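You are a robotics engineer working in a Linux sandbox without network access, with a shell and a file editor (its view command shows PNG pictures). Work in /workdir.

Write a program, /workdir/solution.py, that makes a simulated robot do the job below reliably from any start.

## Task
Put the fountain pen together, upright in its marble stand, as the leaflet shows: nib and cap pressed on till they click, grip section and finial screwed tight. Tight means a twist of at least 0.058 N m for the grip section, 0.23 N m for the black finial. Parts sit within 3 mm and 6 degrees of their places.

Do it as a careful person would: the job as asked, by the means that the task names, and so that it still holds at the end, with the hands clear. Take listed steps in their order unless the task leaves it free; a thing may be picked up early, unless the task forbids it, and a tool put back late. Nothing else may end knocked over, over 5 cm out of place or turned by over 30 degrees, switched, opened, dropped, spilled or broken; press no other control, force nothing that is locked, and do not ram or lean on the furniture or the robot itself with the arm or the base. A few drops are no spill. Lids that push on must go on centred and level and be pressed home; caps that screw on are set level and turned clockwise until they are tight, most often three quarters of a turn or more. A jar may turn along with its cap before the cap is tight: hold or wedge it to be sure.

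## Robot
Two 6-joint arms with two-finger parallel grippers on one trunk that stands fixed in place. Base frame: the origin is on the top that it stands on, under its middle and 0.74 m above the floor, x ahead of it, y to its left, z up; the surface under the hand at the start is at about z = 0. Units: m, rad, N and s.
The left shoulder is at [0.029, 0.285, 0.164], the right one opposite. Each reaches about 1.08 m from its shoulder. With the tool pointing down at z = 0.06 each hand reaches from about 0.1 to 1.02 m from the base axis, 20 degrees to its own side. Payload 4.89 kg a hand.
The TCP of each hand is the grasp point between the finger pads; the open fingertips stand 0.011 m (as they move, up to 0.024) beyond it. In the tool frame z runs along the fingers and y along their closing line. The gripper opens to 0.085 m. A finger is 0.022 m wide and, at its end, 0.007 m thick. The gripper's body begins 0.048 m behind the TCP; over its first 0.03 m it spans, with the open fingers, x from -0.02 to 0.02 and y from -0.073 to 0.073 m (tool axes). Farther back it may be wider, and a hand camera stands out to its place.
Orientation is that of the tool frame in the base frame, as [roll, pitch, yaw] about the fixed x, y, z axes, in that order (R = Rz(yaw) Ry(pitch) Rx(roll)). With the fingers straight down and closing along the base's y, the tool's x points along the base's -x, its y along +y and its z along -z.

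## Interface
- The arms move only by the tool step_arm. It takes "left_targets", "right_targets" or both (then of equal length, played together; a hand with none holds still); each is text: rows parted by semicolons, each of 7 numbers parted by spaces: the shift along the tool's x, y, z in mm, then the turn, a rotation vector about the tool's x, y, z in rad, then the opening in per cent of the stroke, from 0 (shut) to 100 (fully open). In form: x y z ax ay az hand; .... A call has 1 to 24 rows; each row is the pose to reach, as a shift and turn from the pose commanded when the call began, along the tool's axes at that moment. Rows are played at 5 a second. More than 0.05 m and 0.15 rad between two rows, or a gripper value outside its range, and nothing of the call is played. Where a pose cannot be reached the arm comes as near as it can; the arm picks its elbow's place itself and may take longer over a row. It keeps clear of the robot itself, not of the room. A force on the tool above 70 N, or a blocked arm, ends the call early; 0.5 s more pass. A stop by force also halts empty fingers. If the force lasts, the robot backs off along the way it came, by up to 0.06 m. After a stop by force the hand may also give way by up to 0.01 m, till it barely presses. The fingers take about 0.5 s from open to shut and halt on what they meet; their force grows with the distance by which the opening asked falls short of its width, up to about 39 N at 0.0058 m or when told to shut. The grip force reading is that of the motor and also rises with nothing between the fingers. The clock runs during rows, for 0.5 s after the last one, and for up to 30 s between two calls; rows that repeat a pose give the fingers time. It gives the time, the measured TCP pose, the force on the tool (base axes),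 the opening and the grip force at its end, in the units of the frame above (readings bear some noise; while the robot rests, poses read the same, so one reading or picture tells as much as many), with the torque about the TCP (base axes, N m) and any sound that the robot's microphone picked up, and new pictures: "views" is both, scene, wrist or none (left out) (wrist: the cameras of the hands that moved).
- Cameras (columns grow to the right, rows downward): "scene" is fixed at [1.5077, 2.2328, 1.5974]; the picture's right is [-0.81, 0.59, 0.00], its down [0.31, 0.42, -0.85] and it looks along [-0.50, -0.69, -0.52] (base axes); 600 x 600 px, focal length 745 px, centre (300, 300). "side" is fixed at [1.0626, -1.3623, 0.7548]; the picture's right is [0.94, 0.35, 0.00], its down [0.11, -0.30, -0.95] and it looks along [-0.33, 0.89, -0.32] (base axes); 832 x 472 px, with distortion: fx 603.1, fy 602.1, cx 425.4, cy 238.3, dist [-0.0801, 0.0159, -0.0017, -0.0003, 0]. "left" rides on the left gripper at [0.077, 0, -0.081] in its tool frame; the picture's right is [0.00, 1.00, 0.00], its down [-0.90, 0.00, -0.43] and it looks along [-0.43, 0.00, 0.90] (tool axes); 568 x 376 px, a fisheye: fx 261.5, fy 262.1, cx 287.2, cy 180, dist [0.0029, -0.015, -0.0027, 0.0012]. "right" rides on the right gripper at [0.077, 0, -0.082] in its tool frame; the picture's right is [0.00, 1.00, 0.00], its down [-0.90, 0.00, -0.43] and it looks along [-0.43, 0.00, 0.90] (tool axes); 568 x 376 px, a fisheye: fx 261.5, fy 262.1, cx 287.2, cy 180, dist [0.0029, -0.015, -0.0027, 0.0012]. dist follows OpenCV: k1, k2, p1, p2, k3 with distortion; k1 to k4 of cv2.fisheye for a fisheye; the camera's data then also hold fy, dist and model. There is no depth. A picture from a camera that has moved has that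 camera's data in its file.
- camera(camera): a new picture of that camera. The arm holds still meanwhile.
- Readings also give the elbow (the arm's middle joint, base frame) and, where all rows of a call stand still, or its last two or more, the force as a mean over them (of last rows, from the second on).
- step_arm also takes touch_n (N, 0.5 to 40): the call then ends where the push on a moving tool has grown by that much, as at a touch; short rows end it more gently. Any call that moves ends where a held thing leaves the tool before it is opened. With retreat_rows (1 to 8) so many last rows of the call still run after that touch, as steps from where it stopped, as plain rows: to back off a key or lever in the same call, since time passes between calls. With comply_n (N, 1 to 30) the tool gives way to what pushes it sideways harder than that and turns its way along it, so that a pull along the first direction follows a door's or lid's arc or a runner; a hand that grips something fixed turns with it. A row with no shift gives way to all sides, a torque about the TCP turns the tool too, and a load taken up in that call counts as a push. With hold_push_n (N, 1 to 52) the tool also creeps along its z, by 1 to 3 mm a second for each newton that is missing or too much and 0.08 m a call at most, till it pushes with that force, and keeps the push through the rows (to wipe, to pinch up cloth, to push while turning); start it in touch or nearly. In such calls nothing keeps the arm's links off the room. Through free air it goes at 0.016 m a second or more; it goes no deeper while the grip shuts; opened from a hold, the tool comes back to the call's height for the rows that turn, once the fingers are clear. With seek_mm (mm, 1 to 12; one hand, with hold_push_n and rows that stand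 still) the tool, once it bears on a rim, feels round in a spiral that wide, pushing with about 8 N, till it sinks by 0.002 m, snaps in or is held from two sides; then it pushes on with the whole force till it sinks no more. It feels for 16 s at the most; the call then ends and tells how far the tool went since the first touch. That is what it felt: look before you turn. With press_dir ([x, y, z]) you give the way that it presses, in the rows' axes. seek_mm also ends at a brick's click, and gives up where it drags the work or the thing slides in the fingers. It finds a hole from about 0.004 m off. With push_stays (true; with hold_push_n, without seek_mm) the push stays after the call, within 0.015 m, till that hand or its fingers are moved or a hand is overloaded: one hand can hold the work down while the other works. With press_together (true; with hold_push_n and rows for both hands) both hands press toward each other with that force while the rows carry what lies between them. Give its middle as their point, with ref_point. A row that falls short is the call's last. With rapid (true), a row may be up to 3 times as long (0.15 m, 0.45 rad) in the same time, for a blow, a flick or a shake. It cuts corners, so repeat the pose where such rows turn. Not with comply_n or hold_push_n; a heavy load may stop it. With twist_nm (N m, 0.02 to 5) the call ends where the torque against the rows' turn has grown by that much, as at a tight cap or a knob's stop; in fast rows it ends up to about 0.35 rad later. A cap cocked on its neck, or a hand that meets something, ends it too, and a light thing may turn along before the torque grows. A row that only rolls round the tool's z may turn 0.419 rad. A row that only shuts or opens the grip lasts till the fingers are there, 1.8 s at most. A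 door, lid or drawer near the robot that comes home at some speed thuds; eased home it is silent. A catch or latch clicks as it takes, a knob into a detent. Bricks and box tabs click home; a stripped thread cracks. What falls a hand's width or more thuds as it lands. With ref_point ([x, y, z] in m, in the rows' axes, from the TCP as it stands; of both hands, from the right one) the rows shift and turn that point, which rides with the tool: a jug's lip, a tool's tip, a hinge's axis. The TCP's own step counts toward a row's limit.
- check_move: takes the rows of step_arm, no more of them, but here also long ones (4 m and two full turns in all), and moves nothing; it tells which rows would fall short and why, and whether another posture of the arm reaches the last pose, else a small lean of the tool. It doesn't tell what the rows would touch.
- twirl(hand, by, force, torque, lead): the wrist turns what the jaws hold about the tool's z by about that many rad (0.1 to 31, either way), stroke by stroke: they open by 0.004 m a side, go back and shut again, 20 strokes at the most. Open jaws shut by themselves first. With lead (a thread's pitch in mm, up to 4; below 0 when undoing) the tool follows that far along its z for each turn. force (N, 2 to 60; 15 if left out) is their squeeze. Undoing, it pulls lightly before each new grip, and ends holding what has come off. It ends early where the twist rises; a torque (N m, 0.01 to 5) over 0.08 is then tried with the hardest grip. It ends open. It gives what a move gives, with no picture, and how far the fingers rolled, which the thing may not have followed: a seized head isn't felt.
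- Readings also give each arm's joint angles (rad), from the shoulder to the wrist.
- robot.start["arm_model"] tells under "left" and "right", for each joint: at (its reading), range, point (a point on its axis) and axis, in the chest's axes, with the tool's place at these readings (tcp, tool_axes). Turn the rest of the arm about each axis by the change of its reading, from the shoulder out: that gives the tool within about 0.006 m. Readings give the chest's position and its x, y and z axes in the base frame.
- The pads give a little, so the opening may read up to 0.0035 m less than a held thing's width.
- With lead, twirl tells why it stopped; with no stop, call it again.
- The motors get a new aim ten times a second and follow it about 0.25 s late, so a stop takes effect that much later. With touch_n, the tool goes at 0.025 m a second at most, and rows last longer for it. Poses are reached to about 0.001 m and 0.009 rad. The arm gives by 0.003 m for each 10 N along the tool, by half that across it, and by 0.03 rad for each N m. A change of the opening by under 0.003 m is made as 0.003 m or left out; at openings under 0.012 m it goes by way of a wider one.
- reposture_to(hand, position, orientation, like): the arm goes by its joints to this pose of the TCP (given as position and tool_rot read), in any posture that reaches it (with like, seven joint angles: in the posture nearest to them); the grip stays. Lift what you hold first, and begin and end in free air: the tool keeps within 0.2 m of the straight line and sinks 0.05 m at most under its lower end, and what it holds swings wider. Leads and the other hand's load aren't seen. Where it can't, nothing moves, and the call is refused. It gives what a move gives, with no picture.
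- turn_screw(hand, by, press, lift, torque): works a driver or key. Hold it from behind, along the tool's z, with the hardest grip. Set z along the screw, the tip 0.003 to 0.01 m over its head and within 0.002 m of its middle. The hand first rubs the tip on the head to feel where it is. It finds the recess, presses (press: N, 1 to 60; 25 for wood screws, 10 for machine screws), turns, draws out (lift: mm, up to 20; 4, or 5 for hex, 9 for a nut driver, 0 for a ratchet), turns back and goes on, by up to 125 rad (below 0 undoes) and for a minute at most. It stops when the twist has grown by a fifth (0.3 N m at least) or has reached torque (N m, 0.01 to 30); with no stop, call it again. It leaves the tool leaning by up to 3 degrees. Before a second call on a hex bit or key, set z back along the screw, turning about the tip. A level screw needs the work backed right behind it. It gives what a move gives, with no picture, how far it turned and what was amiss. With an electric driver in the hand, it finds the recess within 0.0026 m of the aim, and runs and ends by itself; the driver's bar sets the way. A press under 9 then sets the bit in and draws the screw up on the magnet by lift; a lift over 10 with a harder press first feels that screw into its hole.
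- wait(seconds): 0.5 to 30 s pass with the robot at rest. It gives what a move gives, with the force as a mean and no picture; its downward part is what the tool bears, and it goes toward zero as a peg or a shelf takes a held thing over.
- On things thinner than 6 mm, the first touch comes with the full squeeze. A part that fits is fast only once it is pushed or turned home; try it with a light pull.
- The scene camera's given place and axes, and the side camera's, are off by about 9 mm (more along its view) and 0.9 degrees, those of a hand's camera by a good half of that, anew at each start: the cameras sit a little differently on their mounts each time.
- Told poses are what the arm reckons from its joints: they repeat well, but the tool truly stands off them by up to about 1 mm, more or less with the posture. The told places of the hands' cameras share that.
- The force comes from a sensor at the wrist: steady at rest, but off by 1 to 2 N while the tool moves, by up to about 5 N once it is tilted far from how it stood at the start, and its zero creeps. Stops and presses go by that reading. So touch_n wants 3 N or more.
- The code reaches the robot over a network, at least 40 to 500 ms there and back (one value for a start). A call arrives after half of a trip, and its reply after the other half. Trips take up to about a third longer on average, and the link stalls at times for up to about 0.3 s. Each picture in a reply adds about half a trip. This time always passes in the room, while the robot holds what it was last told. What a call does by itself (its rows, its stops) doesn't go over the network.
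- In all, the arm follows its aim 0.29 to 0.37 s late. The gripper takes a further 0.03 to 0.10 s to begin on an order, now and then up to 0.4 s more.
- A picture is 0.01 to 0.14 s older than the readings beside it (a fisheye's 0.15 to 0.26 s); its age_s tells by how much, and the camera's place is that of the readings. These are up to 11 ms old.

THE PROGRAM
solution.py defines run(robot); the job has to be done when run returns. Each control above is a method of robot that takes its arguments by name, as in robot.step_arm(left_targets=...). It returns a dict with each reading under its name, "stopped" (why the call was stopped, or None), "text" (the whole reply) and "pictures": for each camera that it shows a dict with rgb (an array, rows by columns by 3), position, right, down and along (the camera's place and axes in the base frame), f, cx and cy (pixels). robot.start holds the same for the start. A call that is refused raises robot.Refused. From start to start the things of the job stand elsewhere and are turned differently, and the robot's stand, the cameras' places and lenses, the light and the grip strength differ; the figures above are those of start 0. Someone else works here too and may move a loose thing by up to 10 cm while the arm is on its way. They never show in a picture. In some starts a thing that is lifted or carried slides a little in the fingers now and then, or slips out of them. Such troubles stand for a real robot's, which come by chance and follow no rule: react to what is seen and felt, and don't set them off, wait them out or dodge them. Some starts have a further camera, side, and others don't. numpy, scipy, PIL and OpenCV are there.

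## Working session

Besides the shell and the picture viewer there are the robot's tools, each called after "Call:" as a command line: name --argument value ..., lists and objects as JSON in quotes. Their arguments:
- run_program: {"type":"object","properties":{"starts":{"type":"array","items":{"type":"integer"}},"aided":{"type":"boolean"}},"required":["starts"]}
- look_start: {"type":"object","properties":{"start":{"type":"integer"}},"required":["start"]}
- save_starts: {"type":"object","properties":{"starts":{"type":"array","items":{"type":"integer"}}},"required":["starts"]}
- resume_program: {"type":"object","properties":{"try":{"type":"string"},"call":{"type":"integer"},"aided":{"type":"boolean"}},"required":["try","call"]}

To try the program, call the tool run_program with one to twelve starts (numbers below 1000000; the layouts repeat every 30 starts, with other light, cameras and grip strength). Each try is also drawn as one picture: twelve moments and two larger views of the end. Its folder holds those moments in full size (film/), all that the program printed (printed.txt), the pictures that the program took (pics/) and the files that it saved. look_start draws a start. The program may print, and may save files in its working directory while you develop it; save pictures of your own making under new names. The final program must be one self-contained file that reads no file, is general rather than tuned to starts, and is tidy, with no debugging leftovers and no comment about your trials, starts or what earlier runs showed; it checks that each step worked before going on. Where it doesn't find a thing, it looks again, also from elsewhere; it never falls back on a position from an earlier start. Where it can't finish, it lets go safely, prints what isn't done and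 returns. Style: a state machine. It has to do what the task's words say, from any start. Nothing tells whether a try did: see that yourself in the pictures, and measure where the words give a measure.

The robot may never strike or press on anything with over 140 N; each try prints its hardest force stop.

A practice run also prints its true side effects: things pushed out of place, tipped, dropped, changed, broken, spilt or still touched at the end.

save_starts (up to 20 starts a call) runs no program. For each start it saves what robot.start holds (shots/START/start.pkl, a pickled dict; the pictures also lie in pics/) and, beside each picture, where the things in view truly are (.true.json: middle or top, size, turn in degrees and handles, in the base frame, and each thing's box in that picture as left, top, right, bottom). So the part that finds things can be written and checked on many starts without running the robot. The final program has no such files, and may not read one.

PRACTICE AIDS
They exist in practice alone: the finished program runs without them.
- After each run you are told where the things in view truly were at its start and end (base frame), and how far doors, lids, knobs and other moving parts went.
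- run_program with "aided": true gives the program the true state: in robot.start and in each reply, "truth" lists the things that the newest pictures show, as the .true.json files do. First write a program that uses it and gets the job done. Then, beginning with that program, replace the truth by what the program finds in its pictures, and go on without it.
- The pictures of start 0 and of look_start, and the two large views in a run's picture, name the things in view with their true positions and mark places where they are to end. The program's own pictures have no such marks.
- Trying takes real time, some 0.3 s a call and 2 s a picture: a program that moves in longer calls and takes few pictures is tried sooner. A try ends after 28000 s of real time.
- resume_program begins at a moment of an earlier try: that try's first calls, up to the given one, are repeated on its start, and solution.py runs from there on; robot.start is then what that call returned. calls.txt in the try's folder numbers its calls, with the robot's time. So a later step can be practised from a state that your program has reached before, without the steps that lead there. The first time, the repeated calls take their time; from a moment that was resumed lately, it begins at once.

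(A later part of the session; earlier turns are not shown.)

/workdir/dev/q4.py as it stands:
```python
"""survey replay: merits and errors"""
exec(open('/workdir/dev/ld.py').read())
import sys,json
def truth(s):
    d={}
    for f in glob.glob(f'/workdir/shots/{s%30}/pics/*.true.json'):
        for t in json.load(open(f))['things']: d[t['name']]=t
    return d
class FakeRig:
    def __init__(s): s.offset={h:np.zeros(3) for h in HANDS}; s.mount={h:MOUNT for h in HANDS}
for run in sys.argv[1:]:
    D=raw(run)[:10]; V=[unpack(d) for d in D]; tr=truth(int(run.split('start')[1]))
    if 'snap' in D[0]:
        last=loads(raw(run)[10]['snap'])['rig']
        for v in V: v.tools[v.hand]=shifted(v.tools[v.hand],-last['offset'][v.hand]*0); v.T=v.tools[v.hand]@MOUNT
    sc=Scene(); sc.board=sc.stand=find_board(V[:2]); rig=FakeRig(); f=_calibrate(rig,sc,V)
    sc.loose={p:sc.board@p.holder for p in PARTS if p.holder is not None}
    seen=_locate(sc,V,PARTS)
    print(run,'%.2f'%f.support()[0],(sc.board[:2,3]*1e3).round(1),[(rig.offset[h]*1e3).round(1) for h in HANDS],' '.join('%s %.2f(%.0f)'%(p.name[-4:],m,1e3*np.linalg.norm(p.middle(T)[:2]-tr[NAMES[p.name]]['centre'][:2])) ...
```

```bash
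cd /workdir; ls runs/065_start123 runs/065_start123/film; ls runs/065_start123/pics | grep png | tr '\n' ' ' | tail -c 1800; echo; cat runs/065_start123/printed.txt; sed -n '470,485p' runs/065_start123/calls.txt | cut -c1-200; wc -l runs/065_start123/calls.txt; python tmp/q4.py 064
```

```text
runs/065_start123:
calls.txt
film
film.png
pics
printed.txt
solution.py

runs/065_start123/film:
00_0s.png
01_46s.png
02_112s.png
03_148s.png
04_211s.png
05_303s.png
06_422s.png
07_580s.png
08_807s.png
09_954s.png
10_1117s.png
11_1268s.png
000_left.png 000_right.png 000_scene.png 000_side.png 002_left.png 005_right.png 009_left.png 011_left.png 014_left.png 016_left.png 020_right.png 023_right.png 026_right.png 028_right.png 031_right.png 034_right.png 037_right.png 048_left.png 049_right.png 053_left.png 054_right.png 063_left.png 064_right.png 071_right.png 075_right.png 077_right.png 087_left.png 088_right.png 092_left.png 093_right.png 104_left.png 105_right.png 110_right.png 112_right.png 114_right.png 124_left.png 125_right.png 128_left.png 129_right.png 141_left.png 142_right.png 147_left.png 149_left.png 151_left.png 161_left.png 162_right.png 165_left.png 166_right.png 183_left.png 184_right.png 190_left.png 191_right.png 198_left.png 199_right.png 225_left.png 226_right.png 262_left.png 264_left.png 266_left.png 275_left.png 276_right.png 280_left.png 281_right.png 293_left.png 294_right.png 300_left.png 301_right.png 319_left.png 320_right.png 334_left.png 335_right.png 337_left.png 339_left.png 343_left.png 353_left.png 354_right.png 357_left.png 358_right.png 363_left.png 364_right.png 367_left.png 368_right.png 388_left.png 391_left.png 394_left.png 403_left.png 404_right.png 407_left.png 408_right.png 415_left.png 416_right.png 419_left.png 420_right.png 439_left.png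 440_right.png 445_left.png 447_left.png 450_left.png 461_right.png 465_right.png 467_right.png 475_left.png 476_right.png 479_left.png 480_right.png 485_left.png 486_right.png 497_left.png 498_right.png 501_left.png 502_right.png 512_left.png 513_right.png 519_left.png 520_right.png 525_left.png 526_right.png 553_left.png 554_right.png 581_left.png 582_right.png 609_left.png 610_right.png 
The pen is put together.
470 1077.0 s step_arm
471 1078.2 s step_arm
472 1081.1 s step_arm
473 1082.8 s step_arm
474 1083.2 s camera
475 1083.7 s camera
476 1086.2 s step_arm
477 1087.3 s step_arm
478 1088.5 s step_arm
479 1089.6 s step_arm
480 1090.8 s step_arm
481 1092.0 s step_arm
482 1093.1 s step_arm
483 1094.2 s step_arm
484 1095.4 s step_arm
485 1096.6 s step_arm
558 runs/065_start123/calls.txt
100 
102 FAC -1 | FIN -1 | FIN -1 ALI -1 VER -1 PRE -1 | FIN -1 ALI -1 VER -1 FAC -1/105>-1/16>-1/0 | FIN -1/0 | FIN -1/0 ALI -1/0 STE -1/0 VER -1/-1 REF -1/-1 HOL -1/-1 SCR -1/-1>-2/-2 SQU -13/-13>0/0
103 FAC 2 | FIN 2 ALI 2 VER 2 PRE 2 | FIN 2 ALI 2 VER 2 FAC 2/11>2/0 | FIN 2/0 | FIN 2/0 ALI 2/0 STE 2/0 VER 2/0 REF 2/0 HOL 2/0 SCR 2/0>3/0>3/1 SQU 5/2
106 
111 FAC 0 | FIN 0 ALI 0 VER 0 PRE 0 | FIN 0 | FIN 0 | FIN 0 ALI 0 VER 0 FAC 0/12>0/-1 | FIN 0/-1 ALI 0/-1 STE 0/-1 VER 0/-1 REF 0/-1 HOL 0/-1 SCR 0/-1>-1/-1 SQU -8/-9>0/-1
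114 FAC 0 | FIN 0 ALI 0 VER 0 PRE 0 | FIN 0 ALI 0 VER 0 FAC 0/-1 | FIN 0/-1 ALI 0/-1 STE 0/-1 VER 0/0 REF 0/0 HOL 0/0 SCR 1/8>0/7 SQU 2/9>-7/1
116 FAC -1 | FIN -1 ALI -1 VER -1 PRE -1 | FIN 0 ALI 0 VER 0 FAC 0/20>0/0 | FIN 0/0 | FIN 0/0 ALI 0/0 STE 0/0 VER 0/0 REF 0/0 HOL 0/0 SCR 0/0>0/1>1/1 SQU 4/4>1/0
119 FAC -2 | FIN -2 ALI -2 VER -2 PRE -2 | FIN -2 ALI -1 VER -1 FAC -1/1 | FIN -1/1 ALI -1/1 STE -1/1 VER 1/4 REF 1/4>1/0 HOL 1/0 SCR 1/0>2/1 SQU 5/4>1/0
81 FAC 0 | FIN 0 ALI 0 VER 0 PRE 0 | FIN 0 ALI 0 VER 0 FAC 0/-165>0/-1 | FIN 0/-1 ALI 0/-1 STE 0/-1 VER 0/-5 REF 0/-5>0/-1 HOL 0/-1 SCR 0/-1>-1/-2 SQU -8/-9>1/-1
92 FAC 0 | FIN 0 ALI 0 VER 0 PRE 0 | FIN 0 ALI 0 VER 0 FAC 0/-28>0/-1 | FIN 0/-1 ALI 0/-1 STE 0/-1 VER 1/-1 REF 1/-1 HOL 1/-1 SCR 1/-1 SQU 1/-2>3/0
93 FAC 1 | FIN 1 ALI 1 VER 1 PRE 1 | FIN 1 ALI 1 VER 1 FAC 1/-29>1/3 | FIN 1/3 | FIN 1/3 ALI 1/3 STE 1/3 VER 1/3 REF 1/3 HOL 1/3 SCR 1/3>1/2>0/1 SQU -4/-3>1/2
97 FAC 0 | FIN 0 ALI 0 VER 1 PRE 1 | FIN 0 ALI 0 VER 0 FAC 0/10>1/0 | FIN 1/0 ALI 1/0 STE 1/0 VER 3/11 REF 3/11>3/-1 HOL 3/-1 SCR 3/-1 SQU -16/-21>3/-1
```

```bash
cd /workdir; cat src/s20_things.py; cat src/s80_grasp.py
```

```text
# ---------------------------------------------------------------------------
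# The things.  Parts have z along the pen, from their lower end.  The board's
# frame lies on the mat under the stand's socket, with x toward its front.
# ---------------------------------------------------------------------------

def turned(*steps, bore=0.0, floor=0.0):
    """A profile from (radius, top, material) steps; a bore goes down to a floor, or through."""
    profile, z = [(bore if floor == 0 else 0, 0, steps[0][2])], 0
    for r, top, material in steps:
        profile += [(r, z, material), (r, top, material)]
        z = top
    profile.append((bore, z, material))
    if bore:
        profile += [(bore, floor, material), (0, floor, material)] if floor else [(bore, 0, material)]
    return [point for point, following in zip(profile, profile[1:] + [()]) if point[:2] != following[:2]]


def peg(x, y, *steps):
    return Shape(turned(*[(*step, WOOD)[:3] for step in steps])), pose([x * MM, y * MM, 0])


def squashed(profile, scale, offset, shell=False):
    """A turned profile, flattened along x and set off the axis."""
    T = pose([offset * MM, 0, 0])
    T[0, 0] = scale
    return Shape(profile, shell=shell), T


MAT_TOP = 0.009
SHEET = Shape(boxes=[(-170, 190, -380, 380, -9, 0, MAT)])
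MARBLE = Shape(boxes=[(-39.5, 39.5, -49.45, 49.45, 0, 22, WHITE)])
SOCKET = Shape([(11.9, 22, GOLD), (11.9, 51.8, GOLD), (8.4, 51.8, GOLD), (8.4, 26, GOLD), (0, 26, GOLD)])
PEGS = [peg(90, -120, (16, 25)), peg(90, -200, (11.6, 26)), peg(-10, -120, (8.5, 11.8), (8.4, 12, DIM), (5.5, 18, DIM)),
        peg(-10, -200, (11, 3), (3.5, 9)), peg(-10, 120, (6.9, 45), (2, 50)), peg(-10, 200, (6.9, 7), (2.5, 14)),
        peg(90, 120, (11, 3), (4.8, 15)), peg(90, 200, (13, 3), (6.7, 23))]
STAND = [(SOCKET, pose()), (MARBLE, pose())]
MAT_BOX = pose([0.01, 0, -0.05]), (0.18, 0.38, 0.05)
# What the arms keep clear of besides: the top, the leaflet, its prop and the counter (pose, half sizes, margin).
SURROUNDINGS = [(pose([0, 0, -0.05 - MAT_TOP]), (0.8, 1.2, 0.05), 0.0),
                (pose([-0.168, 0, -MAT_TOP]) @ turn(EY, -30) @ pose([0, 0, 0.153]), (0.002, 0.21, 0.153), 0.002),
                (pose([-0.3625, 0, -MAT_TOP]) @ turn(EY, 15) @ pose([0.01, 0, 0.12]), (0.01, 0.125, 0.12), -0.005),
                (pose([-0.4, 0.93, 0.1]), (0.6, 0.3, 0.11), 0.015)]


@dataclasses.dataclass(eq=False)
class Part:
    """A part of the pen.  Lengths are given in millimetres; heights on the pen count from the mat."""

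    name: str
    shape: Shape
    width: float            # between the jaws
    zone: tuple             # the stretch of its length that the pads may bear on
    lows: tuple             # the heights from which the pads may cover it; the first is for a hand from above
    leans: tuple            # angles between its axis and a tool that is to put it on
    entry: float            # the height of its foot where it first may touch the pen
    caught: float           # the height of its foot below which it can't fall off the pen any more
    release: float          # the height of its foot where the hand lets go, if it doesn't touch sooner
    seat: float             # the height of its foot in its place
    rests: list             # the ways in which it can lie about
    slants: tuple = ()      # further ways, across the mat's edge or against something
    holder: tuple = None    # where it stands at first, if it has such a place
    waists: tuple = ()      # the heights on the pen at which a hand can hold it from the side
    front: bool = False     # whether its x has to face the front
    pushes: tuple = ()      # for a click fit: the forces to try, one after the other
    thread: float = 0.0     # for a screw fit: the length of the thread,
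    torques: tuple = ()     # and the twists to try for, down to the least that will do

    def __post_init__(self):
        for length in ("width", "zone", "lows", "entry", "caught", "release", "seat", "waists", "thread"):
            setattr(self, length, MM * np.array(getattr(self, length)))
        self.holder = None if self.holder is None else pose(np.array(self.holder) * MM)
        self.length, self.balls, self.skin = self.shape.bounds[1, 2], self.shape.balls(), self.shape.skin()

    def middle(self, T):
        return apply(T, self.shape.middle)

    def end_for_end(self, T):
        return T @ inverted(self.length / MM)


def lying(radius, roll=0.0, rise=0.0):
    return pose([0, 0, radius * MM * np.cos(np.radians(rise))]) @ turn(EY, 90 - rise) @ turn(EZ, roll)


def inverted(length):
    return pose([0, 0, length * MM]) @ turn(EY, 180)


BARREL = Part(
    "barrel", Shape([(0, 0, TEAL), (7.3, 0, TEAL), (7.7, 1, TEAL), (7.7, 65.6, TEAL), (6.05, 65.6, GOLD),
                     (6.05, 77, GOLD), (5, 79, GOLD), (4.4, 79, GOLD), (4.4, 12, GOLD), (0, 12, GOLD)]),
    width=15.6, zone=(30, 65), lows=(48, 40), leans=(0, 15, 30, 45, 60, 75),
    entry=52, caught=42, release=25.5, seat=26,
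    rests=[lying(7.8), pose()], holder=(90, -120, 4), waists=(73,))
CARTRIDGE = Part(
    "ink cartridge", Shape([(0, 0, BLUE), (3.45, 0, BLUE), (3.45, 65.3, WHITE), (2.4, 68, WHITE), (2.4, 73, WHITE),
                            (0, 73, WHITE)]),
    width=7, zone=(30, 65), lows=(57,), leans=(0, 15, 30, 45, 60, 90),
    entry=105, caught=90, release=54, seat=38,
    rests=[lying(3.5), pose()], holder=(90, -200, 4))
BAND = Part(
    "gold band", Shape(turned((9.55, 6, GOLD), bore=6.8)),
    width=19.4, zone=(0, 6), lows=(1.5, 0, -2), leans=(0, 15, 30, 45, 60),
    entry=111, caught=101, release=93.5, seat=92,
    rests=[pose(), lying(9.7)], holder=(-10, -120, 12))
GRIP = Part(
    "grip section", Shape([(0, 0, BLACK), (7.45, 0, BLACK), (7.4, 8, BLACK), (6.95, 15, BLACK), (6.5, 22, BLACK),
                           (7.4, 26.7, BLACK), (7.1, 28, BLACK), (0, 28, BLACK)]),
    width=14.8, zone=(0, 12), lows=(4, 1), leans=(0, 45, 60, 75, 90),
    entry=111, caught=104, release=101.3, seat=98,
    rests=[lying(7.4), pose(), inverted(28)], thread=4, torques=(0.21, 0.16, 0.1))
NIB = Part(
    "gold nib", Shape([(0, 0, BLACK), (2.2, 0, BLACK), (2.8, 1, BLACK), (2.8, 9, BLACK), (4.9, 9, BLACK),
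                       (4.9, 17.8, BLACK), (0, 17.8, BLACK)],
                      extras=[squashed([(3.45, 17.8, GOLD), (4.15, 25.8, GOLD), (2.05, 33, GOLD), (0.2, 38.7, GOLD)],
                                       0.83, 0.55, shell=True),
                              squashed([(2.8, 17.8, BLACK), (1.7, 31, BLACK), (0, 31, BLACK)], 1.0, -0.4)]),
    width=9.8, zone=(9, 17.8), lows=(12, 9.5), leans=(0, 45, 55, 90),
    entry=126, caught=124.3, release=121.8, seat=117,
    rests=[lying(4.8, roll) for roll in (103, -103, 0, 180)], front=True, pushes=(13, 20, 28))
CAP = Part(
    "cap", Shape([(0, 0, TEAL), (9.5, 0, TEAL), (9.5, 63.7, TEAL), (2.9, 63.7, GOLD), (2.9, 74.5, GOLD),
                  (2.2, 76, GOLD), (0, 76, GOLD)]),
    width=19, zone=(10, 63), lows=(40, 25), leans=(0, 45, 60, 75, 90),
    entry=128, caught=112, release=98.5, seat=98,
    rests=[lying(9.5), pose()], waists=(116, 110), pushes=(22, 32, 44))
CLIP = Part(
    "pocket clip", Shape(turned((9.6, 4.7, GOLD), bore=3.8),
                         boxes=[(9, 12.8, -2.4, 2.4, 1, 3.8, GOLD), (11.8, 12.9, -2.4, 2.4, -35, 1, GOLD),
                                (10.9, 13, -2.5, 2.5, -40, -35, GOLD)]),
    width=19.2, zone=(0, 4.7), lows=(1.2, -1.5), leans=(0, 45, 55, 70, 90),
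    entry=174, caught=170.5, release=167, seat=162,
    rests=[lying(9.6, 51), lying(9.6, -51), lying(9.6, 115, 17), lying(9.6, -115, 17), lying(9.6, 180, 27),
           inverted(4.7)],
    slants=[lying(9.6, side * roll, rise) for side in (1, -1) for roll, rise in ((55, 13), (85, -5), (110, 28), (135, 8), (165, 38))],
    front=True)
FINIAL = Part(
    "black finial", Shape([(0, 0, BLACK), (8.9, 0, BLACK), (8.9, 10.5, BLACK), (7.8, 13.4, BLACK),
                           (5.4, 16.2, BLACK), (2.5, 17.7, BLACK), (0, 18, BLACK)]),
    width=17.8, zone=(0, 10.5), lows=(3, 0), leans=(0, 15, 30, 45, 60, 75, 90),
    entry=174, caught=175, release=172.4, seat=166.8,
    rests=[pose(), lying(8.9), inverted(18)], thread=6, torques=(0.33, 0.28, 0.25))
PARTS = [BARREL, CARTRIDGE, BAND, GRIP, NIB, CAP, CLIP, FINIAL]
# While a part is screwed on, the other hand holds this part.
COUNTERHOLD = {GRIP: BARREL, FINIAL: CAP}
PITCH = 1 * MM


# ---------------------------------------------------------------------------
# Choosing how to take a part, where to lay it down, and from where to watch it
# ---------------------------------------------------------------------------

PAD_HALF, PAD_LENGTH = 0.011, 0.0375
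GAPE, TIGHT_GAPE = 0.009, 0.005
HOVER, STANDOFF = 0.05, 0.04    # how far back a hand waits from a grasp, and from a hold on the pen
DEPTHS = np.array([11, 8, 6.5, 5.5, 4.5, 3.8, 3.2, 2.6, 2.1]) * MM
# Open places on the board, best first.
SPOTS = [(0.125, 0.0)] + [(x, side * y) for x, y in ((0.13, 0.05), (0.04, 0.16), (0.155, 0.16), (0.05, 0.28), (0.14, 0.28))
                          for side in (1, -1)]


def grasp_pose(part, lean, azimuth, spin, low, depth):
    """The tool in a part's frame; its pads cover the axis from a height up, and reach by a depth past it."""
    T, forward = aimed(azimuth, lean, spin), heading(azimuth)
    cosine, sine = np.cos(np.radians(lean)), np.sin(np.radians(lean))
    edge = min(depth / max(cosine, 1e-6), 2 * PAD_HALF)
    corner = depth * forward + (low + edge * sine - (depth - edge * cosine) * cosine / max(sine, 1e-6)) * EZ
    return shifted(T, corner - finger_tip(part.width) * T[:3, 2] - PAD_HALF * (cosine * forward + sine * EZ))


def from_above(part, height, azimuth):
    """The tool on a part whose foot is at some height on the pen, from the pen's axis."""
    return shifted(grasp_pose(part, 0, azimuth, 0, part.lows[0], PAD_HALF), height * EZ)


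def bearing(part, grasp):
    """The length along which the pads bear on a part, well inside their edges."""
    x, _, z = apply(inv(grasp), np.outer(np.linspace(*part.zone, 41), EZ)).T
    beyond = z - finger_tip(part.width)
    return np.ptp(part.zone) * np.mean((np.abs(x) < PAD_HALF - MM) & (beyond < -MM) & (beyond > -PAD_LENGTH))


def contacts(skin):
    """Where jaws that close along y meet some points, given from the middle of their tips, and how well
    they then hold: 0 unless they press on places that face each other well inside the pads, and up to 1."""
    x, y, z = skin[(np.abs(skin[:, 0]) < PAD_HALF + MM) & (skin[:, 2] < 0.5 * MM)].T
    if len(y) < 8 or not 0.002 < np.ptp(y) < 0.032:
        return 0.0, 0.0, 0.0
    inset = np.minimum(PAD_HALF - MM - np.abs(x), -z)
    a, b = (np.flatnonzero((gap < 0.15 * MM) & (inset > 1.5 * MM)) for gap in (y - y.min(), y.max() - y))
    facing = np.hypot(x[a, None] - x[b], z[a, None] - z[b]) < MM + 0.1 * np.ptp(y)
    return y.min(), y.max(), min(np.minimum(inset[a, None], inset[b])[facing].max(initial=0) / 0.006, 1)


def beside_fingers(tool, points):
    """How far some points are to the side of shut fingers; those beyond their tips are not in their way."""
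    x, y, z = np.abs(apply(inv(tool), points)).T
    return np.where(z < finger_tip(0) - MM, np.maximum(x - PAD_HALF, y - 0.0075), 1.0)


def clear_of_pads(tool, width, points):
    """How far some points stay from the pads while these shut to a width."""
    x, y, z = apply(inv(tool), points).T
    return np.max([np.abs(x) - PAD_HALF, width / 2 - np.abs(y), z - finger_tip(width)], axis=0).min()


def yielded(skin, tool, things):
    """The least move on the level that frees some points from shut fingers and from fixed things; None if they jam."""
    move, radius = pose(), np.linalg.norm(skin.std(0))

    def room(points):
        return np.minimum(beside_fingers(tool, points), things.distances(points).min(0) + MM)

    for _ in range(12):
        points = apply(move, skin)
        rooms = room(points)
        point, depth = points[rooms.argmin()], -rooms.min()
        if depth < 0.2 * MM:
            return move
        normal = (room(point + 1e-5 * np.array([EX, EY])) + depth) / 1e-5
        if depth > 0.003 or not 0.3 < normal @ normal < 3:
            break
        lever = np.cross(point - points.mean(0), [*normal, 0])[2] / radius
        move = about(points.mean(0), np.r_[normal, 0, 0, 0, lever / radius] * depth / (normal @ normal + lever ** 2)) @ move
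    return None


def top_station(part):
    """The height of a part's foot at which all of it is clear above the pen."""
    pen_top = max([SOCKET.bounds[1, 2]] + [p.seat + p.length for p in PARTS[:PARTS.index(part)]])
    return pen_top + 0.016 - part.shape.bounds[0, 2]


def ring_marks(T, radius, *heights):
    return apply(T, [radius * heading(phi) + z * EZ for phi in range(0, 360, 60) for z in heights])


@dataclasses.dataclass(eq=False)
class Grasp:
    merit: float
    tool: np.ndarray
    width: float
    opening: float
    style: tuple = None     # grasps of one style need the same room at the pen
    hand: str = None
    travel: tuple = (0, 0, 0)       # for a shove: how the tool moves on,
    outcome: np.ndarray = None      # and the pose in which it should leave the part


def best_first(grasps):
    return sorted(grasps, key=lambda grasp: -grasp.merit)


class Planner:
    def __init__(self, mover):
        self.mover, self.rig, self.scene = mover, mover.rig, mover.scene
        self.steadying = {}     # if the cap is to be held while a part is put on: the pose for each hand that can do it

    def approach(self, solids, tool, width):
        """(merit, opening) for jaws that come down round something; None if they don't fit."""
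        for gape in (GAPE, TIGHT_GAPE):
            jaws = hand_balls(width + gape)
            around = solids.room(np.vstack([placed(backed(tool, by), jaws) for by in (0.012, 0.03)]))
            if around > 1.5 * MM and solids.room(placed(tool, np.vstack([jaws, hand_balls(width)]))) > 0.9 * MM:
                return min(around / 0.01, 0.6) + gape / 0.015, width + gape
        return None

    def grips(self, part, P):
        """The ways in which the jaws fit round a part in some pose, so as to put it on the pen."""
        upright = abs(P[2, 2]) > 0.9
        azimuths = azimuth_of(P[0] if upright else -P[2]) + (np.arange(0, 360, 15) if upright else np.arange(-36, 37, 12))
        solids = self.scene.solids(without=[part]).near(P[:3, 3], 0.2)
        own = Solids([(pose(middle), half, 0.0) for middle, half in part.shape.boxes()]) if part.shape.boxes() else None
        pads = np.vstack([hand_balls(part.width + TIGHT_GAPE), hand_balls(part.width)])
        pads = pads[pads[:, 3] == 0]
        found = []
        for lean, azimuth, low, spin in itertools.product(part.leans, azimuths, part.lows, (0, 180)):
            R = P[:3, :3] @ aimed(azimuth, lean)[:3, :3]
            if R[2, 2] > -0.6 or (spin and not lean):
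                continue
            for depth in DEPTHS if lean else DEPTHS[:1]:
                G = grasp_pose(part, lean, azimuth, spin, low, depth)
                if solids.room(placed(P @ G, pads)) > 0.95 * MM and (own is None or own.room(placed(G, pads)) > 0.3 * MM):
                    break
            else:
                continue
            borne = bearing(part, G) / min(np.ptp(part.zone), 0.012)
            way_in = self.approach(solids, P @ G, part.width) if borne > 0.35 else None
            if way_in:
                merit = min(borne, 1) + min(2 * depth / part.width, 0.7) + way_in[0] - 1.5 * abs(R[2, 1]) - lean / 300
                found.append(Grasp(merit, P @ G, part.width, way_in[1], (lean, spin, low, depth)))
        return best_first(found)

    def pinches(self, part, P):
        """The ways in which the jaws can lift a part at all, anywhere along it or by its ends; plain ones first.

        One that stands on its head is taken aslant, so that it can be laid on its side."""
        solids = self.scene.solids(without=[part]).near(P[:3, 3], 0.2)
        skin = apply(P, part.skin)
        azimuths = azimuth_of(P[:3, 2]) + np.arange(0, 360, 15 if abs(P[2, 2]) > 0.9 else 90)
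        tiers = [([0], [0]), ([-15, 15, -30, 30, -45, 45], [0]), ([0, -20, 20, -40, 40], [-10, 10, -20, 20])]
        for pitches, rolls in [([-50, 50], [0])] * bool(P[2, 2] < -0.9) + tiers:
            found = []
            for azimuth, pitch, roll in grid(azimuths, pitches, rolls):
                frame = pose(apply(P, part.zone.mean() * EZ)) @ aimed(azimuth, pitch) @ turn(EX, roll)
                local = apply(inv(frame), skin)
                for middle in np.arange(-0.032, 0.033, 0.004):
                    for tip in local[:, 2].max() - np.array([1, 2, 3, 4, 5.5, 7, 10, 13]) * MM:
                        left, right, hold = contacts(local - [middle, 0, tip])
                        tool = frame @ pose([middle, (left + right) / 2, tip - finger_tip(right - left)])
                        way_in = hold and self.approach(solids, tool, right - left)
                        if way_in:
                            merit = way_in[0] + hold - abs(middle) / 0.02 - (right - left) / 0.06 - abs(pitch) / 100 - abs(roll) / 40
                            found.append(Grasp(merit, tool, right - left, way_in[1]))
                            break
            yield from best_first(found)

    def shoves(self, part, P):
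        """The ways in which shut fingers can push a part out into the open."""
        scene, jaws, skin = self.scene, hand_balls(0), apply(P, part.skin[::3])
        things, solids = Solids.of(scene.bodies([part])), scene.solids([part]).near(P[:3, 3], 0.2)
        own, middle = Solids.of([(part.shape, P)]), skin.mean(0)
        floor = ground(scene.board, middle)

        def openness(points):
            inside = (MAT_BOX[1] - np.abs(apply(inv(scene.board @ MAT_BOX[0]), points)))[:, :2].min()
            return min(things.distances(points).min(), inside - 0.01, 0.03)

        found, before = [], openness(skin)
        for azimuth, spin, (toward, lean), aside in itertools.product(
                range(0, 360, 15), (0, 90), ((0, 0), (0, 20), (90, 20), (-90, 20)), np.arange(-0.024, 0.025, 0.003)):
            way, tool = heading(azimuth), aimed(azimuth + toward, lean, spin)
            tips = apply(tool, jaws[jaws[:, 3] == 0, :3])
            tool = shifted(tool, (middle - finger_tip(0) * tool[:3, 2] + aside * np.cross(EZ, way)) * [1, 1, 0]
                           + (floor + 0.0015 - tips[:, 2].min()) * EZ)
            track = [shifted(tool, along * way) for along in np.arange(-0.06, 0.11, 0.0025)]
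            first = next((i for i, T in enumerate(track[:30]) if beside_fingers(T, skin).min() < 0.003), 0) - 1
            descent = np.vstack([placed(backed(track[first], by), jaws) for by in (0, 0.012, 0.03)])
            if first < 0 or min(solids.room(descent), own.room(descent)) < 1.4 * MM:
                continue
            move, best = pose(), None
            for T in track[first:first + 32]:
                step = yielded(apply(move, skin), T, things)
                if step is None or solids.room(placed(T, jaws)) < 1.4 * MM:
                    break
                move, travel = step @ move, (T - track[first])[:3, 3]
                gain = openness(apply(move, skin)) - before
                merit = gain / 0.01 - np.linalg.norm(rotvec(move)) / 2 - np.linalg.norm(travel) / 0.1 - lean / 100
                if gain > 0.002 and (best is None or merit > best.merit):
                    best = Grasp(merit, track[first], 0.0, 0.0, travel=travel, outcome=move @ P)
            found += [best, dataclasses.replace(best, tool=best.tool @ turn(EZ, 180))] if best else []
        return best_first(found)

    def reachable(self, part, grasps):
        """Some grasps, each with every hand that can reach it."""
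        space = functools.cache(lambda hand, opening, blanket: self.mover.space(hand, opening, [part], blanket=blanket))
        for grasp in grasps:
            for hand in HANDS if grasp.tool[1, 3] > 0 else HANDS[::-1]:
                room, room_above = (space(hand, grasp.opening, blanket).room for blanket in (0.0, BLANKET))
                end = shifted(grasp.tool, grasp.travel)
                if room(grasp.tool, end) > 0 and room_above(backed(grasp.tool, HOVER), backed(end, HOVER), shifted(end, 0.04 * EZ)) > 0.002:
                    yield dataclasses.replace(grasp, hand=hand)

    def spins(self, hand, part, hold):
        """(room, spin) for the turns about the pen's axis in which a hand can put on what it holds."""
        scene, other = self.scene, None
        if scene.solids([part]).room(placed(scene.on_axis(part.release) @ inv(hold), hand_balls(part.width))) < 0.2 * MM:
            return []
        if self.steadying:
            if OTHER[hand] not in self.steadying:
                return []
            H = scene.stand @ self.steadying[OTHER[hand]]
            other = self.mover.swept(OTHER[hand], [H, backed(H, STANDOFF)], CAP.width + 2 * GAPE)
        space, found = self.mover.space(hand, part.width + GAPE, [part, *scene.pen], other, blanket=BLANKET), []
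        for spin in np.arange(-180, 180, 10):
            tools = [scene.on_axis(height, spin) @ inv(hold) for height in (part.release, top_station(part) + 0.01)]
            room = space.room(*tools, backed(tools[0], 0.035))
            if room > 0.006:
                joints = space.arm.joints(tools[0])
                found.append((min(room, 0.03, 0.1 * min(*(joints - space.arm.low), *(space.arm.high - joints))), spin))
        return sorted(found, key=lambda item: -item[0] + abs(item[1]) * (1e-4 if part.front else 1e-7))

    def direct(self, part, P, rooms):
        """Grasps from which a part can go straight onto the pen; rooms keeps the room there by hand and style."""
        for grasp in self.reachable(part, self.grips(part, P)):
            key = grasp.hand, grasp.style
            if key not in rooms:
                rooms[key] = max([room for room, _ in self.spins(grasp.hand, part, inv(grasp.tool) @ P)], default=0)
            if rooms[key]:
                grasp.merit += rooms[key] / 0.06
                yield grasp

    def resting_places(self, hand, part, hold, lay, rooms):
        """Poses in which a hand can lay down a part: the way it lay, for a direct grasp to follow; or else anyhow."""
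        scene = self.scene
        space = self.mover.space(hand, part.width + GAPE, [part])
        things = Solids.of(scene.bodies([part]))
        tiers = [(levelled(part, lay), 2.4), (levelled(part, lay), 0.0), *[(rest, 0.0) for rest in part.rests]]
        for way, least in tiers + [(aimed(0, 0) @ hold, None)]:
            for (x, y), yaw in itertools.product(SPOTS, sorted(range(-180, 180, 30), key=abs)):
                P = turn(EZ, yaw) @ way
                P = grounded(part, shifted(P, apply(scene.board, [x, y, 0]) - part.middle(P)), scene.board)
                tool = P @ inv(hold)
                if (things.room(placed(P, part.balls)) > 0.02 and space.room(shifted(tool, 0.006 * EZ)) > 0.002
                        and space.room(shifted(tool, 0.04 * EZ), backed(tool, HOVER)) > 0.006
                        and (least is None or any(grasp.merit > least for grasp in itertools.islice(self.direct(part, P, rooms), 3)))):
                    yield P

    def lookouts(self, hand, marks, bodies, other, dips, distances, liking):
        """Poses from which a hand's camera sees some marks past some bodies, best first.

        other: balls of the other arm; liking: how good a direction of view is."""
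        space, target = self.mover.space(hand, STROKE, other=other, blanket=BLANKET), marks.mean(0)
        eyes = []
        for azimuth, dip, distance in grid(np.arange(0, 360, 15), dips, distances):
            along = heading(azimuth) * np.cos(np.radians(dip)) - EZ * np.sin(np.radians(dip))
            eye = target - distance * along
            beyond = trace(bodies, eye, unit(marks - eye))[0] - np.linalg.norm(marks - eye, axis=1)
            seen = np.mean(np.where(beyond > 0.1, 1.0, 0.7) * (beyond > 0))
            eyes.append((seen ** 2 * liking(along) / (distance + 0.1), eye, along))
        for _, eye, along in sorted(eyes, key=lambda item: -item[0]):
            best, most = None, 0.005
            for pitch, roll in itertools.product((-5, -20, 8), (180, 0, 120, -120, 60, -60, 90, -90)):
                T = pose(eye, axes(along, np.cross(along, EZ))) @ turn(EZ, roll) @ turn(EX, pitch) @ inv(MOUNT)
                if most < 0.012 and (room := space.room(T)) > most:
                    best, most = T, room
            if best is not None:
                yield best

    def twist(self, hand, part, azimuths, by, other=None):
        """(azimuth, degrees): where a hand from above can turn a part farthest toward a given turn; or None."""
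        space = self.mover.space(hand, part.width + GAPE, self.scene.pen, other)

        @functools.cache
        def wrist(azimuth):
            tools = [self.scene.stand @ from_above(part, part.seat + up, azimuth) for up in (0, part.thread + 0.035)]
            return space.arm.joints(tools[0])[5] if space.room(*tools) > 0.006 else np.nan

        def reach(azimuth):
            turned, step = 0, 10 * np.sign(by)
            while abs(turned) < abs(by) and abs(wrist((azimuth + turned + step) % 360) - wrist((azimuth + turned) % 360)) < 1:
                turned += step
            return np.clip(turned, -abs(by), abs(by))

        ways = [(azimuth, reach(azimuth)) for azimuth in azimuths if not np.isnan(wrist(azimuth % 360))]
        return max(ways, key=lambda way: abs(way[1]) - 2 * abs(wrist(way[0] % 360)), default=None)

    def holds(self, part):
        """(hand, pose from the pen's axis) of the ways to hold a part of the pen from the side, roomiest first."""
        scene, found = self.scene, []
        others = np.vstack([apply(T, other.skin) for other, T in scene.pen.items() if other is not part])
        for hand in HANDS:
            space = self.mover.space(hand, part.width + 2 * GAPE, scene.pen, blanket=BLANKET)
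            for lean, azimuth, height in grid((90, 82, 78), np.arange(0, 360, 6), part.waists):
                H = pose(height * EZ) @ backed(aimed(azimuth, lean, 180), finger_tip(part.width) - 0.01)
                joints = space.arm.joints(scene.stand @ H)
                spare = -1 if joints is None else clear_of_pads(H, part.width, others)
                room = -1 if spare < 0.9 * MM else space.room(*[scene.stand @ backed(H, by) for by in (0, STANDOFF / 2, STANDOFF)])
                if room > 0.005:
                    slack = min(*(joints - space.arm.low), *(space.arm.high - joints))
                    found.append((min(room, 0.015, 0.1 * slack) + lean * 1e-4 + 6 * min(spare, 2 * MM), hand, H))
        return [(hand, H) for _, hand, H in sorted(found, key=lambda item: -item[0])]

    def teams(self, part):
        """(holding hand, its pose from the pen's axis, (first azimuth, stroke) for the other) to screw a part on."""
        base, found = COUNTERHOLD[part], []
        for hand, H in self.holds(base)[:40]:
            other = self.mover.swept(hand, [self.scene.stand @ H], base.width + GAPE)
            way = self.twist(OTHER[hand], part, np.arange(0, 360, 10), -160, other)
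            if way and way[1] <= -50:
                found.append((min(-way[1], 120) - 1.5 * len(found), hand, H, way))
        return [team[1:] for team in sorted(found, key=lambda team: -team[0])]
```

```bash
cd /workdir; cat src/s30_view.py; cat src/s50_rig.py; cat runs/065_start123/pics/519_left.json | head -c 1500
```

```text
# ---------------------------------------------------------------------------
# Pictures of the hand cameras, and fitting shapes to their edges
# ---------------------------------------------------------------------------

FAR = 9.0
GLEAM = np.array([1.7, 1.5, 1.1])     # gold that mirrors a lamp
BLUR = 0.5      # by so many pixels a body may look too large or too small


def likeness(image):
    """For each material, how much each pixel of a balanced picture looks like it."""
    r, g, b = cv2.GaussianBlur(image, (0, 0), 0.7).transpose(2, 0, 1) + 0.05
    light = (r + g + b) / 3
    maps = np.zeros((len(COLOURS), *light.shape), np.float32)
    maps[MAT] = ramp(np.abs(np.log(r / b)), 0.3, 0.15) * ramp(light, 0.45, 0.65) * ramp(light, 1.35, 1.15)
    streak = cv2.morphologyEx(np.minimum(b / g, 1), cv2.MORPH_BLACKHAT, np.ones((9, 9)))
    maps[GOLD] = np.maximum(ramp(b / g, 0.58, 0.38), ramp(streak, 0.12, 0.3)) * ramp(r / g, 0.85, 1.0)
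    maps[WOOD] = ramp(r / b, 1.3, 1.7)
    maps[TEAL] = ramp(r / g, 0.78, 0.55) * ramp(b / g, 1.3, 1.1)
    maps[BLACK] = ramp(np.maximum(np.maximum(r, g), b), 0.68, 0.42) * (1 - maps[TEAL])
    maps[BLUE] = ramp(b / g, 1.2, 1.5)
    maps[WHITE] = ramp(light, 1.15, 1.35) * ramp(b / r, 0.55, 0.7)
    return maps


class View:
    """One picture, with its lens, the camera's pose and how the hands stood."""

    def __init__(self, picture, hand, tools, widths):
        self.hand, self.tools, self.widths = hand, tools, widths
        self.rgb = np.asarray(picture["rgb"], np.float32)
        self.focal = np.array([picture["f"], picture.get("fy", picture["f"])])
        self.centre = np.array([picture["cx"], picture["cy"]])
        self.dist = np.asarray(picture["dist"], float)
        self.T = pose(picture["position"], axes(picture["along"], picture["right"]))
        self.image = self.maps = self.broad = None
        self.size = np.array(self.rgb.shape[1::-1])

    def bend(self, theta):
        s = theta * theta
        k = self.dist
        return theta * (1 + s * (k[0] + s * (k[1] + s * (k[2] + s * k[3]))))

    def pixel(self, local):
        r = np.hypot(local[..., 0], local[..., 1]) + 1e-12
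        return self.centre + self.focal * local[..., :2] * (self.bend(np.arctan2(r, local[..., 2])) / r)[..., None]

    def project(self, points):
        return self.pixel(apply(inv(self.T), points))

    def rays(self, pixels):
        xy = (pixels - self.centre) / self.focal
        r = np.hypot(xy[..., 0], xy[..., 1]) + 1e-12
        table = np.linspace(0, 1.4, 400)
        theta = np.interp(r, self.bend(table), table)
        local = np.concatenate([xy * (np.sin(theta) / r)[..., None], np.cos(theta)[..., None]], -1)
        return local @ self.T[:3, :3].T

    def shows(self, pixels, border=4):
        """Which pixels lie inside the picture and its image circle."""
        inside = ((pixels > border) & (pixels < self.size - 1 - border)).all(-1)
        return inside & (np.linalg.norm(pixels - self.centre, axis=-1) < 0.49 * self.size[0] - border)

    def balance(self, points, grey=None):
        """Scale the colours so that the mat, on which most of some points lie, reads (1, 1, 1).

        grey is the mat's colour in this camera's last picture; the new one is given back."""
        pixels = self.project(points)
        column, row = pixels[self.shows(pixels)].astype(int).T
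        rgb = cv2.blur(self.rgb, (3, 3))[row, column] + 1
        rgb = rgb[rgb[:, 1] > 45]
        chroma = np.log(rgb / rgb[:, 1:2])
        if grey is None:
            blueness = chroma[:, 2] - chroma[:, 0]
            like = blueness > np.percentile(blueness, 85) - 0.1 if len(rgb) else blueness > 0
        else:
            like = np.abs(chroma - np.log(grey / grey[1])).max(1) < 0.07
        if like.sum() > 40:
            grey = np.exp(np.median(chroma[like], axis=0)) * np.percentile(rgb[like, 1], 60)
        self.develop(np.full(3, 128.0) if grey is None else grey)
        return grey

    def develop(self, grey):
        self.image = (self.rgb / grey).astype(np.float32)
        self.maps = likeness(self.image)
        reach = 0.02 * self.focal[0] / max(self.T[2, 3], 0.1) / 4
        self.broad = np.array([cv2.GaussianBlur(cv2.resize(m, tuple(self.size // 4 + 1), interpolation=cv2.INTER_AREA),
                                                (0, 0), reach) for m in self.maps])

    def hands(self):
        return [(hand_shape(self.widths[hand]), self.tools[hand]) for hand in HANDS]

    def clear_depth(self, bodies):
        """For each pixel, how far the view is clear of some bodies; not at all, outside the picture."""
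        coarse = np.dstack(np.meshgrid(np.arange(1.5, self.size[0], 4), np.arange(1.5, self.size[1], 4)))
        depth = trace(bodies, self.T[:3, 3], self.rays(coarse).reshape(-1, 3))[0].reshape(coarse.shape[:2])
        depth = np.where(self.shows(coarse), np.minimum(depth, FAR), 0)
        return cv2.erode(cv2.resize(depth, tuple(self.size), interpolation=cv2.INTER_NEAREST), np.ones((3, 3)))

    def sample(self, pixels):
        pixels = pixels.astype(np.float32)
        return cv2.remap(self.image, pixels[..., 0], pixels[..., 1], cv2.INTER_LINEAR,
                         borderMode=cv2.BORDER_REPLICATE)


def expected_edges(view, bodies, count):
    """The edges that the first so many bodies should show among all of them."""
    eye = view.T[:3, 3]
    owner, local, world, tangent = [], [], [], []
    for index, (shape, T) in enumerate(bodies[:count]):
        gap = 2.5 * max(np.linalg.norm(apply(T, shape.middle) - eye), 0.04) / view.focal[0]
        points, tangents = shape.outline(apply(inv(T), eye), gap)
        owner.append(np.full(len(points), index))
        local.append(points)
        world.append(apply(T, points))
        tangent.append(tangents @ T[:3, :3].T)
    owner, local, world, tangent = (np.concatenate(a) for a in (owner, local, world, tangent))
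    pixels = view.project(world)
    along = view.project(world + 1e-5 * tangent) - pixels
    normal = along[:, ::-1] * [1, -1] / (np.linalg.norm(along, axis=1, keepdims=True) + 1e-12)
    keep = view.shows(pixels)
    owner, local, world, pixels, normal = (a[keep] for a in (owner, local, world, pixels, normal))
    probes = pixels + np.array([-1.6, -0.08, 0.08, 1.6])[:, None, None] * normal
    depth, material, _ = (a.reshape(4, -1) for a in trace(bodies, eye, view.rays(probes).reshape(-1, 3)))
    in_front = np.abs(np.minimum(depth[1], depth[2]) - np.linalg.norm(world - eye, axis=1)) < 2.5 * MM
    contrast = np.abs(COLOURS[material[1]] - COLOURS[material[2]]).max(1) > 0.3
    contrast |= (material[1:3] == VOID).any(0) & (material[1] != material[2])
    keep = in_front & contrast & (material != DIM).all(0) & (material[0] == material[1]) & (material[2] == material[3])
    flip = depth[1] > depth[2]
    normal = np.where(flip[:, None], -normal, normal)
    inner, outer = np.where(flip, material[[2, 1]], material[[1, 2]])
    return tuple(a[keep] for a in (owner, local, pixels, normal, inner, outer))


def falls(colours, a, b):
    """How steeply each row of colours goes over from a to b; not at all, where these are alike."""
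    spread = 0.03 * np.eye(3) + 0.1 * (a[:, :, None] * a[:, None] + b[:, :, None] * b[:, None])
    weights = np.linalg.solve(spread, (a - b)[..., None])[..., 0]
    contrast = (weights * (a - b)).sum(1, keepdims=True)
    level = (colours * weights[:, None]).sum(2) * (contrast > 1) / (contrast + 1e-6)
    return (level[:, :-4] + level[:, 1:-3] - level[:, 3:-1] - level[:, 4:]) / 2


def seek_edges(view, pixels, normal, inner, outer, span):
    """How far along its normal each edge is really found, and how clearly (0: not at all)."""
    offsets = np.arange(-span - 2, span + 2.01, 0.5)
    across = pixels[:, None] + offsets[:, None] * normal[:, None]
    beside = 0.7 * (normal[:, ::-1] * [1, -1])[:, None]
    colours = (view.sample(across) + view.sample(across + beside) + view.sample(across - beside)) / 3
    behind = np.where((outer == VOID)[:, None], colours[:, -4:].mean(1), COLOURS[outer])
    fall = falls(colours, COLOURS[inner], behind)
    gleams = (inner == GOLD) & ((colours[:, :len(offsets) // 2] > 0.85 * GLEAM).all(2).mean(1) > 0.3) & (outer != WHITE)
    fall = np.where(gleams[:, None], falls(colours, np.tile(GLEAM, (len(inner), 1)), behind), fall)
    offsets = offsets[2:-2]
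    before, here, after = fall[:, :-2], fall[:, 1:-1], fall[:, 2:]
    merit = np.where((here >= before) & (here > after), here, 0) * np.exp(-0.5 * (offsets[1:-1] / (span + 1)) ** 2)
    column, row = np.moveaxis(np.clip(across + 0.5, 0, view.size - 1).astype(int), -1, 0)
    like = view.maps[inner[:, None], row, column]
    rows, best = np.arange(len(pixels)), (merit * (0.25 + np.maximum(like[:, :-6] - like[:, 6:], 0))).argmax(1)
    before, here, after = before[rows, best], here[rows, best], after[rows, best]
    found = offsets[1:-1][best] + 0.25 * (before - after) / np.minimum(before - 2 * here + after, -1e-6)
    clear = (merit[rows, best] > 0.08) & view.shows(pixels + found[:, None] * normal, 2)
    return np.where(clear, found, 0), np.where(clear, np.minimum(here / 0.3, 1), 0)


class Fit:
    """Fits parameters so that the edges of a model lie on those in some pictures.

    model(x) gives for each view the camera's pose, the bodies to fit and those that are only
    in the way or behind.  x starts at zero; sigma is how far each entry is likely to be off.
    """

    def __init__(self, views, model, sigma, spans=(6, 4, 2.5, 2, 2)):
        self.views, self.model = views, model
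        sigma = np.asarray(sigma, float)
        self.x = np.zeros(len(sigma))
        for span in spans:
            self.match(span)
            base = self.residuals(self.x)
            J = np.column_stack([(self.residuals(self.x + 1e-3 * s * e) - base) / 1e-3 for s, e in zip(sigma, np.eye(len(sigma)))]
                                + list(self.illusions()))
            prior, error = np.pad(self.x / sigma, (0, J.shape[1] - len(sigma))), base
            for scale in np.geomspace(span, 0.2 * span, 6):
                w = self.weight / (1 + (error / scale) ** 2) ** 2
                step = -np.linalg.solve(J.T @ (w[:, None] * J) + np.eye(len(prior)), J.T @ (w * base) + prior)
                error = base + J @ step
            self.x = self.x + step[:len(sigma)] * sigma
        self.agrees = np.exp(-(error / 0.9) ** 2) * (self.weight > 0)

    def match(self, span):
        self.edges, weight = [], []
        for view, (camera, fitted, rest) in zip(self.views, self.model(self.x)):
            kept, view.T = view.T, camera
            owner, local, pixels, normal, inner, outer = expected_edges(view, fitted + rest, len(fitted))
            found = clear = np.zeros(0)
            if len(owner):
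                found, clear = seek_edges(view, pixels, normal, inner, outer, span)
            view.T = kept
            self.edges.append((owner, local, pixels + found[:, None] * normal, normal))
            weight.append(clear * np.where(outer == VOID, 0.5, 1.0))
        self.weight = np.concatenate(weight)
        self.owner = np.concatenate([edges[0] for edges in self.edges])
        self.seen_by = np.concatenate([np.full(len(e[0]), i) for i, e in enumerate(self.edges)])

    def illusions(self):
        """How the residuals change where a body looks thicker or larger in one picture than it is."""
        pixels, normal = (np.vstack([edges[i] for edges in self.edges]) for i in (2, 3))
        outline = 100 * self.seen_by + self.owner
        for own in outline == np.unique(outline)[:, None]:
            outward = pixels - pixels[own].mean(0)
            yield BLUR * own
            yield BLUR * own * (outward * normal).sum(1) / np.sqrt((outward[own] ** 2).sum(1).mean() + 1)

    def residuals(self, x):
        out = []
        for view, (camera, fitted, _), (owner, local, target, normal) in zip(self.views, self.model(x), self.edges):
            T = (inv(camera) @ np.array([T for _, T in fitted]))[owner]
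            pixels = view.pixel((T[:, :3, :3] @ local[..., None])[..., 0] + T[:, :3, 3])
            out.append(((pixels - target) * normal).sum(1))
        return np.concatenate(out)

    def support(self, body=None, view=None):
        """The share of the expected edges that were found in place, and their number."""
        chosen = np.ones(len(self.owner), bool)
        if body is not None:
            chosen &= self.owner == body
        if view is not None:
            chosen &= self.seen_by == view
        found = self.agrees[chosen].sum()
        return found / max(chosen.sum(), 1), found


# ---------------------------------------------------------------------------
# The robot: readings, rows and pictures
# ---------------------------------------------------------------------------

STROKE = 0.085
SHORT = "the arm fell short"
MOUNT = pose([0.077, 0, -0.081], axes([-0.4307, 0, 0.9025], EY))


class Trouble(Exception):
    """A step did not work."""


class Moved(Trouble):
    """The board or the stand is not where it was."""


class Rig:
    def __init__(self, robot):
        self.robot = robot
        self.read = dict(robot.start)
        self.arms = {hand: Arm(robot.start, hand) for hand in HANDS}
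        self.offset = {hand: np.zeros(3) for hand in HANDS}
        self.mount = {hand: MOUNT for hand in HANDS}
        self.grey = {hand: None for hand in HANDS}
        self.opening = {hand: min(self.width(hand), STROKE) for hand in HANDS}
        self.heard = None       # the last sound of a click fit: "snap" as it goes home, "pop" as it comes apart

    def call(self, name, **arguments):
        try:
            reply = getattr(self.robot, name)(**arguments)
        except self.robot.Refused as refusal:
            raise Trouble(f"{name} was refused: {refusal}") from None
        self.read.update(reply)
        self.heard = [self.heard, *re.findall("snap|pop", str(reply.get("heard")))][-1]
        return reply

    def tool(self, hand):
        R = Rotation.from_euler("xyz", self.read[hand + "_tool_rot"]).as_matrix()
        return pose(self.offset[hand] + self.read[hand + "_position"], R)

    def width(self, hand):
        return self.read[hand + "_grip_width"]

    def rows(self, hand, steps, openings=None, **options):
        """Play rows, each a pose in the tool's present frame; the jaws stay as they are, or take an opening in each.

        Like the other moves, it gives why it was stopped, or None."""
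        openings = openings or [self.opening[hand]] * len(steps)
        self.opening[hand] = openings[-1]
        text = ";".join("%.2f %.2f %.2f %.4f %.4f %.4f %.1f" % (*T[:3, 3] / MM, *rotvec(T), 100 * min(opening / STROKE, 1))
                        for T, opening in zip(steps, openings))
        goal = self.tool(hand) @ steps[-1]
        stopped = self.call("step_arm", **{hand + "_targets": text}, **options)["stopped"]
        miss = inv(goal) @ self.tool(hand)
        far = np.linalg.norm(miss[:3, 3]) > 0.015 or np.linalg.norm(rotvec(miss)) > 0.15
        return stopped or (SHORT if far else None)

    def play(self, hand, poses, **options):
        """Follow poses, one to a row."""
        for first in range(0, len(poses), 22):
            here = inv(self.tool(hand))
            if stopped := self.rows(hand, [here @ T for T in poses[first:first + 22]], **options):
                return stopped
        return None

    def slide(self, hand, goal, step=0.012, **options):
        """Go straight to a pose, by rows of a given length."""
        here = self.tool(hand)
        way = inv(here) @ goal
        count = int(max(np.linalg.norm(way[:3, 3]) / step, np.linalg.norm(rotvec(way)) / 0.1)) + 1
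        return self.play(hand, [blend(here, goal, (i + 1) / count) for i in range(count)], **options)

    def shift(self, hand, by, step=0.012, **options):
        """Move by a vector from the commanded pose, so that a settled aim is kept."""
        count = int(np.linalg.norm(by) / step) + 1
        for first in range(0, count, 24):
            way = self.tool(hand)[:3, :3].T @ by / count
            if stopped := self.rows(hand, [pose(way * (i + 1)) for i in range(min(24, count - first))], **options):
                return stopped
        return None

    def settle(self, hand, goal, point, back=EZ):
        """Bring a point of the tool into line with where a goal has it.  Small steps only take along
        with a larger one, so the tool bobs back and forth on that line meanwhile."""
        for attempt in range(12):
            self.slide(hand, shifted(goal, 0.002 * (attempt % 2) * back))
            miss = apply(self.tool(hand), point) - apply(goal, point)
            if np.linalg.norm(np.cross(miss, back)) < 0.00025 + 0.00004 * attempt:
                break

    def jaws(self, hand, opening):
        return self.rows(hand, [pose()] * 2, [opening] * 2)

    def mend_posture(self, hand, refuge):
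        """If an arm has left its usual posture, take it to a pose in that posture."""
        arm = self.arms[hand]
        usual = arm.joints(self.tool(hand), strict=False)
        if usual is None or np.abs(usual - np.delete(self.read[hand + "_joint angles"], 2)).max() > 0.3:
            self.call("reposture_to", hand=hand, position=refuge[:3, 3].tolist(),
                      orientation=Rotation.from_matrix(refuge[:3, :3]).as_euler("xyz").tolist(),
                      like=np.insert(arm.joints(refuge), 2, 0).tolist())

    def look(self, hand, mat_points):
        picture = self.call("camera", camera=hand)["pictures"][hand]
        view = View(picture, hand, {h: self.tool(h) for h in HANDS}, {h: self.width(h) for h in HANDS})
        view.T = view.tools[hand] @ self.mount[hand]
        self.grey[hand] = view.balance(mat_points, self.grey[hand])
        return view
{"position": [0.5848, -0.0063, 0.2012], "right": [-0.3075, 0.9515, 0.0046], "down": [0.4138, 0.1381, -0.8999], "along": [-0.8569, -0.2748, -0.4361], "f": 261.5, "cx": 287.2, "cy": 180.0, "fy": 262.1, "dist": [0.0029, -0.015, -0.0027, 0.0012], "model": "fisheye", "age_s": 0.177}
```

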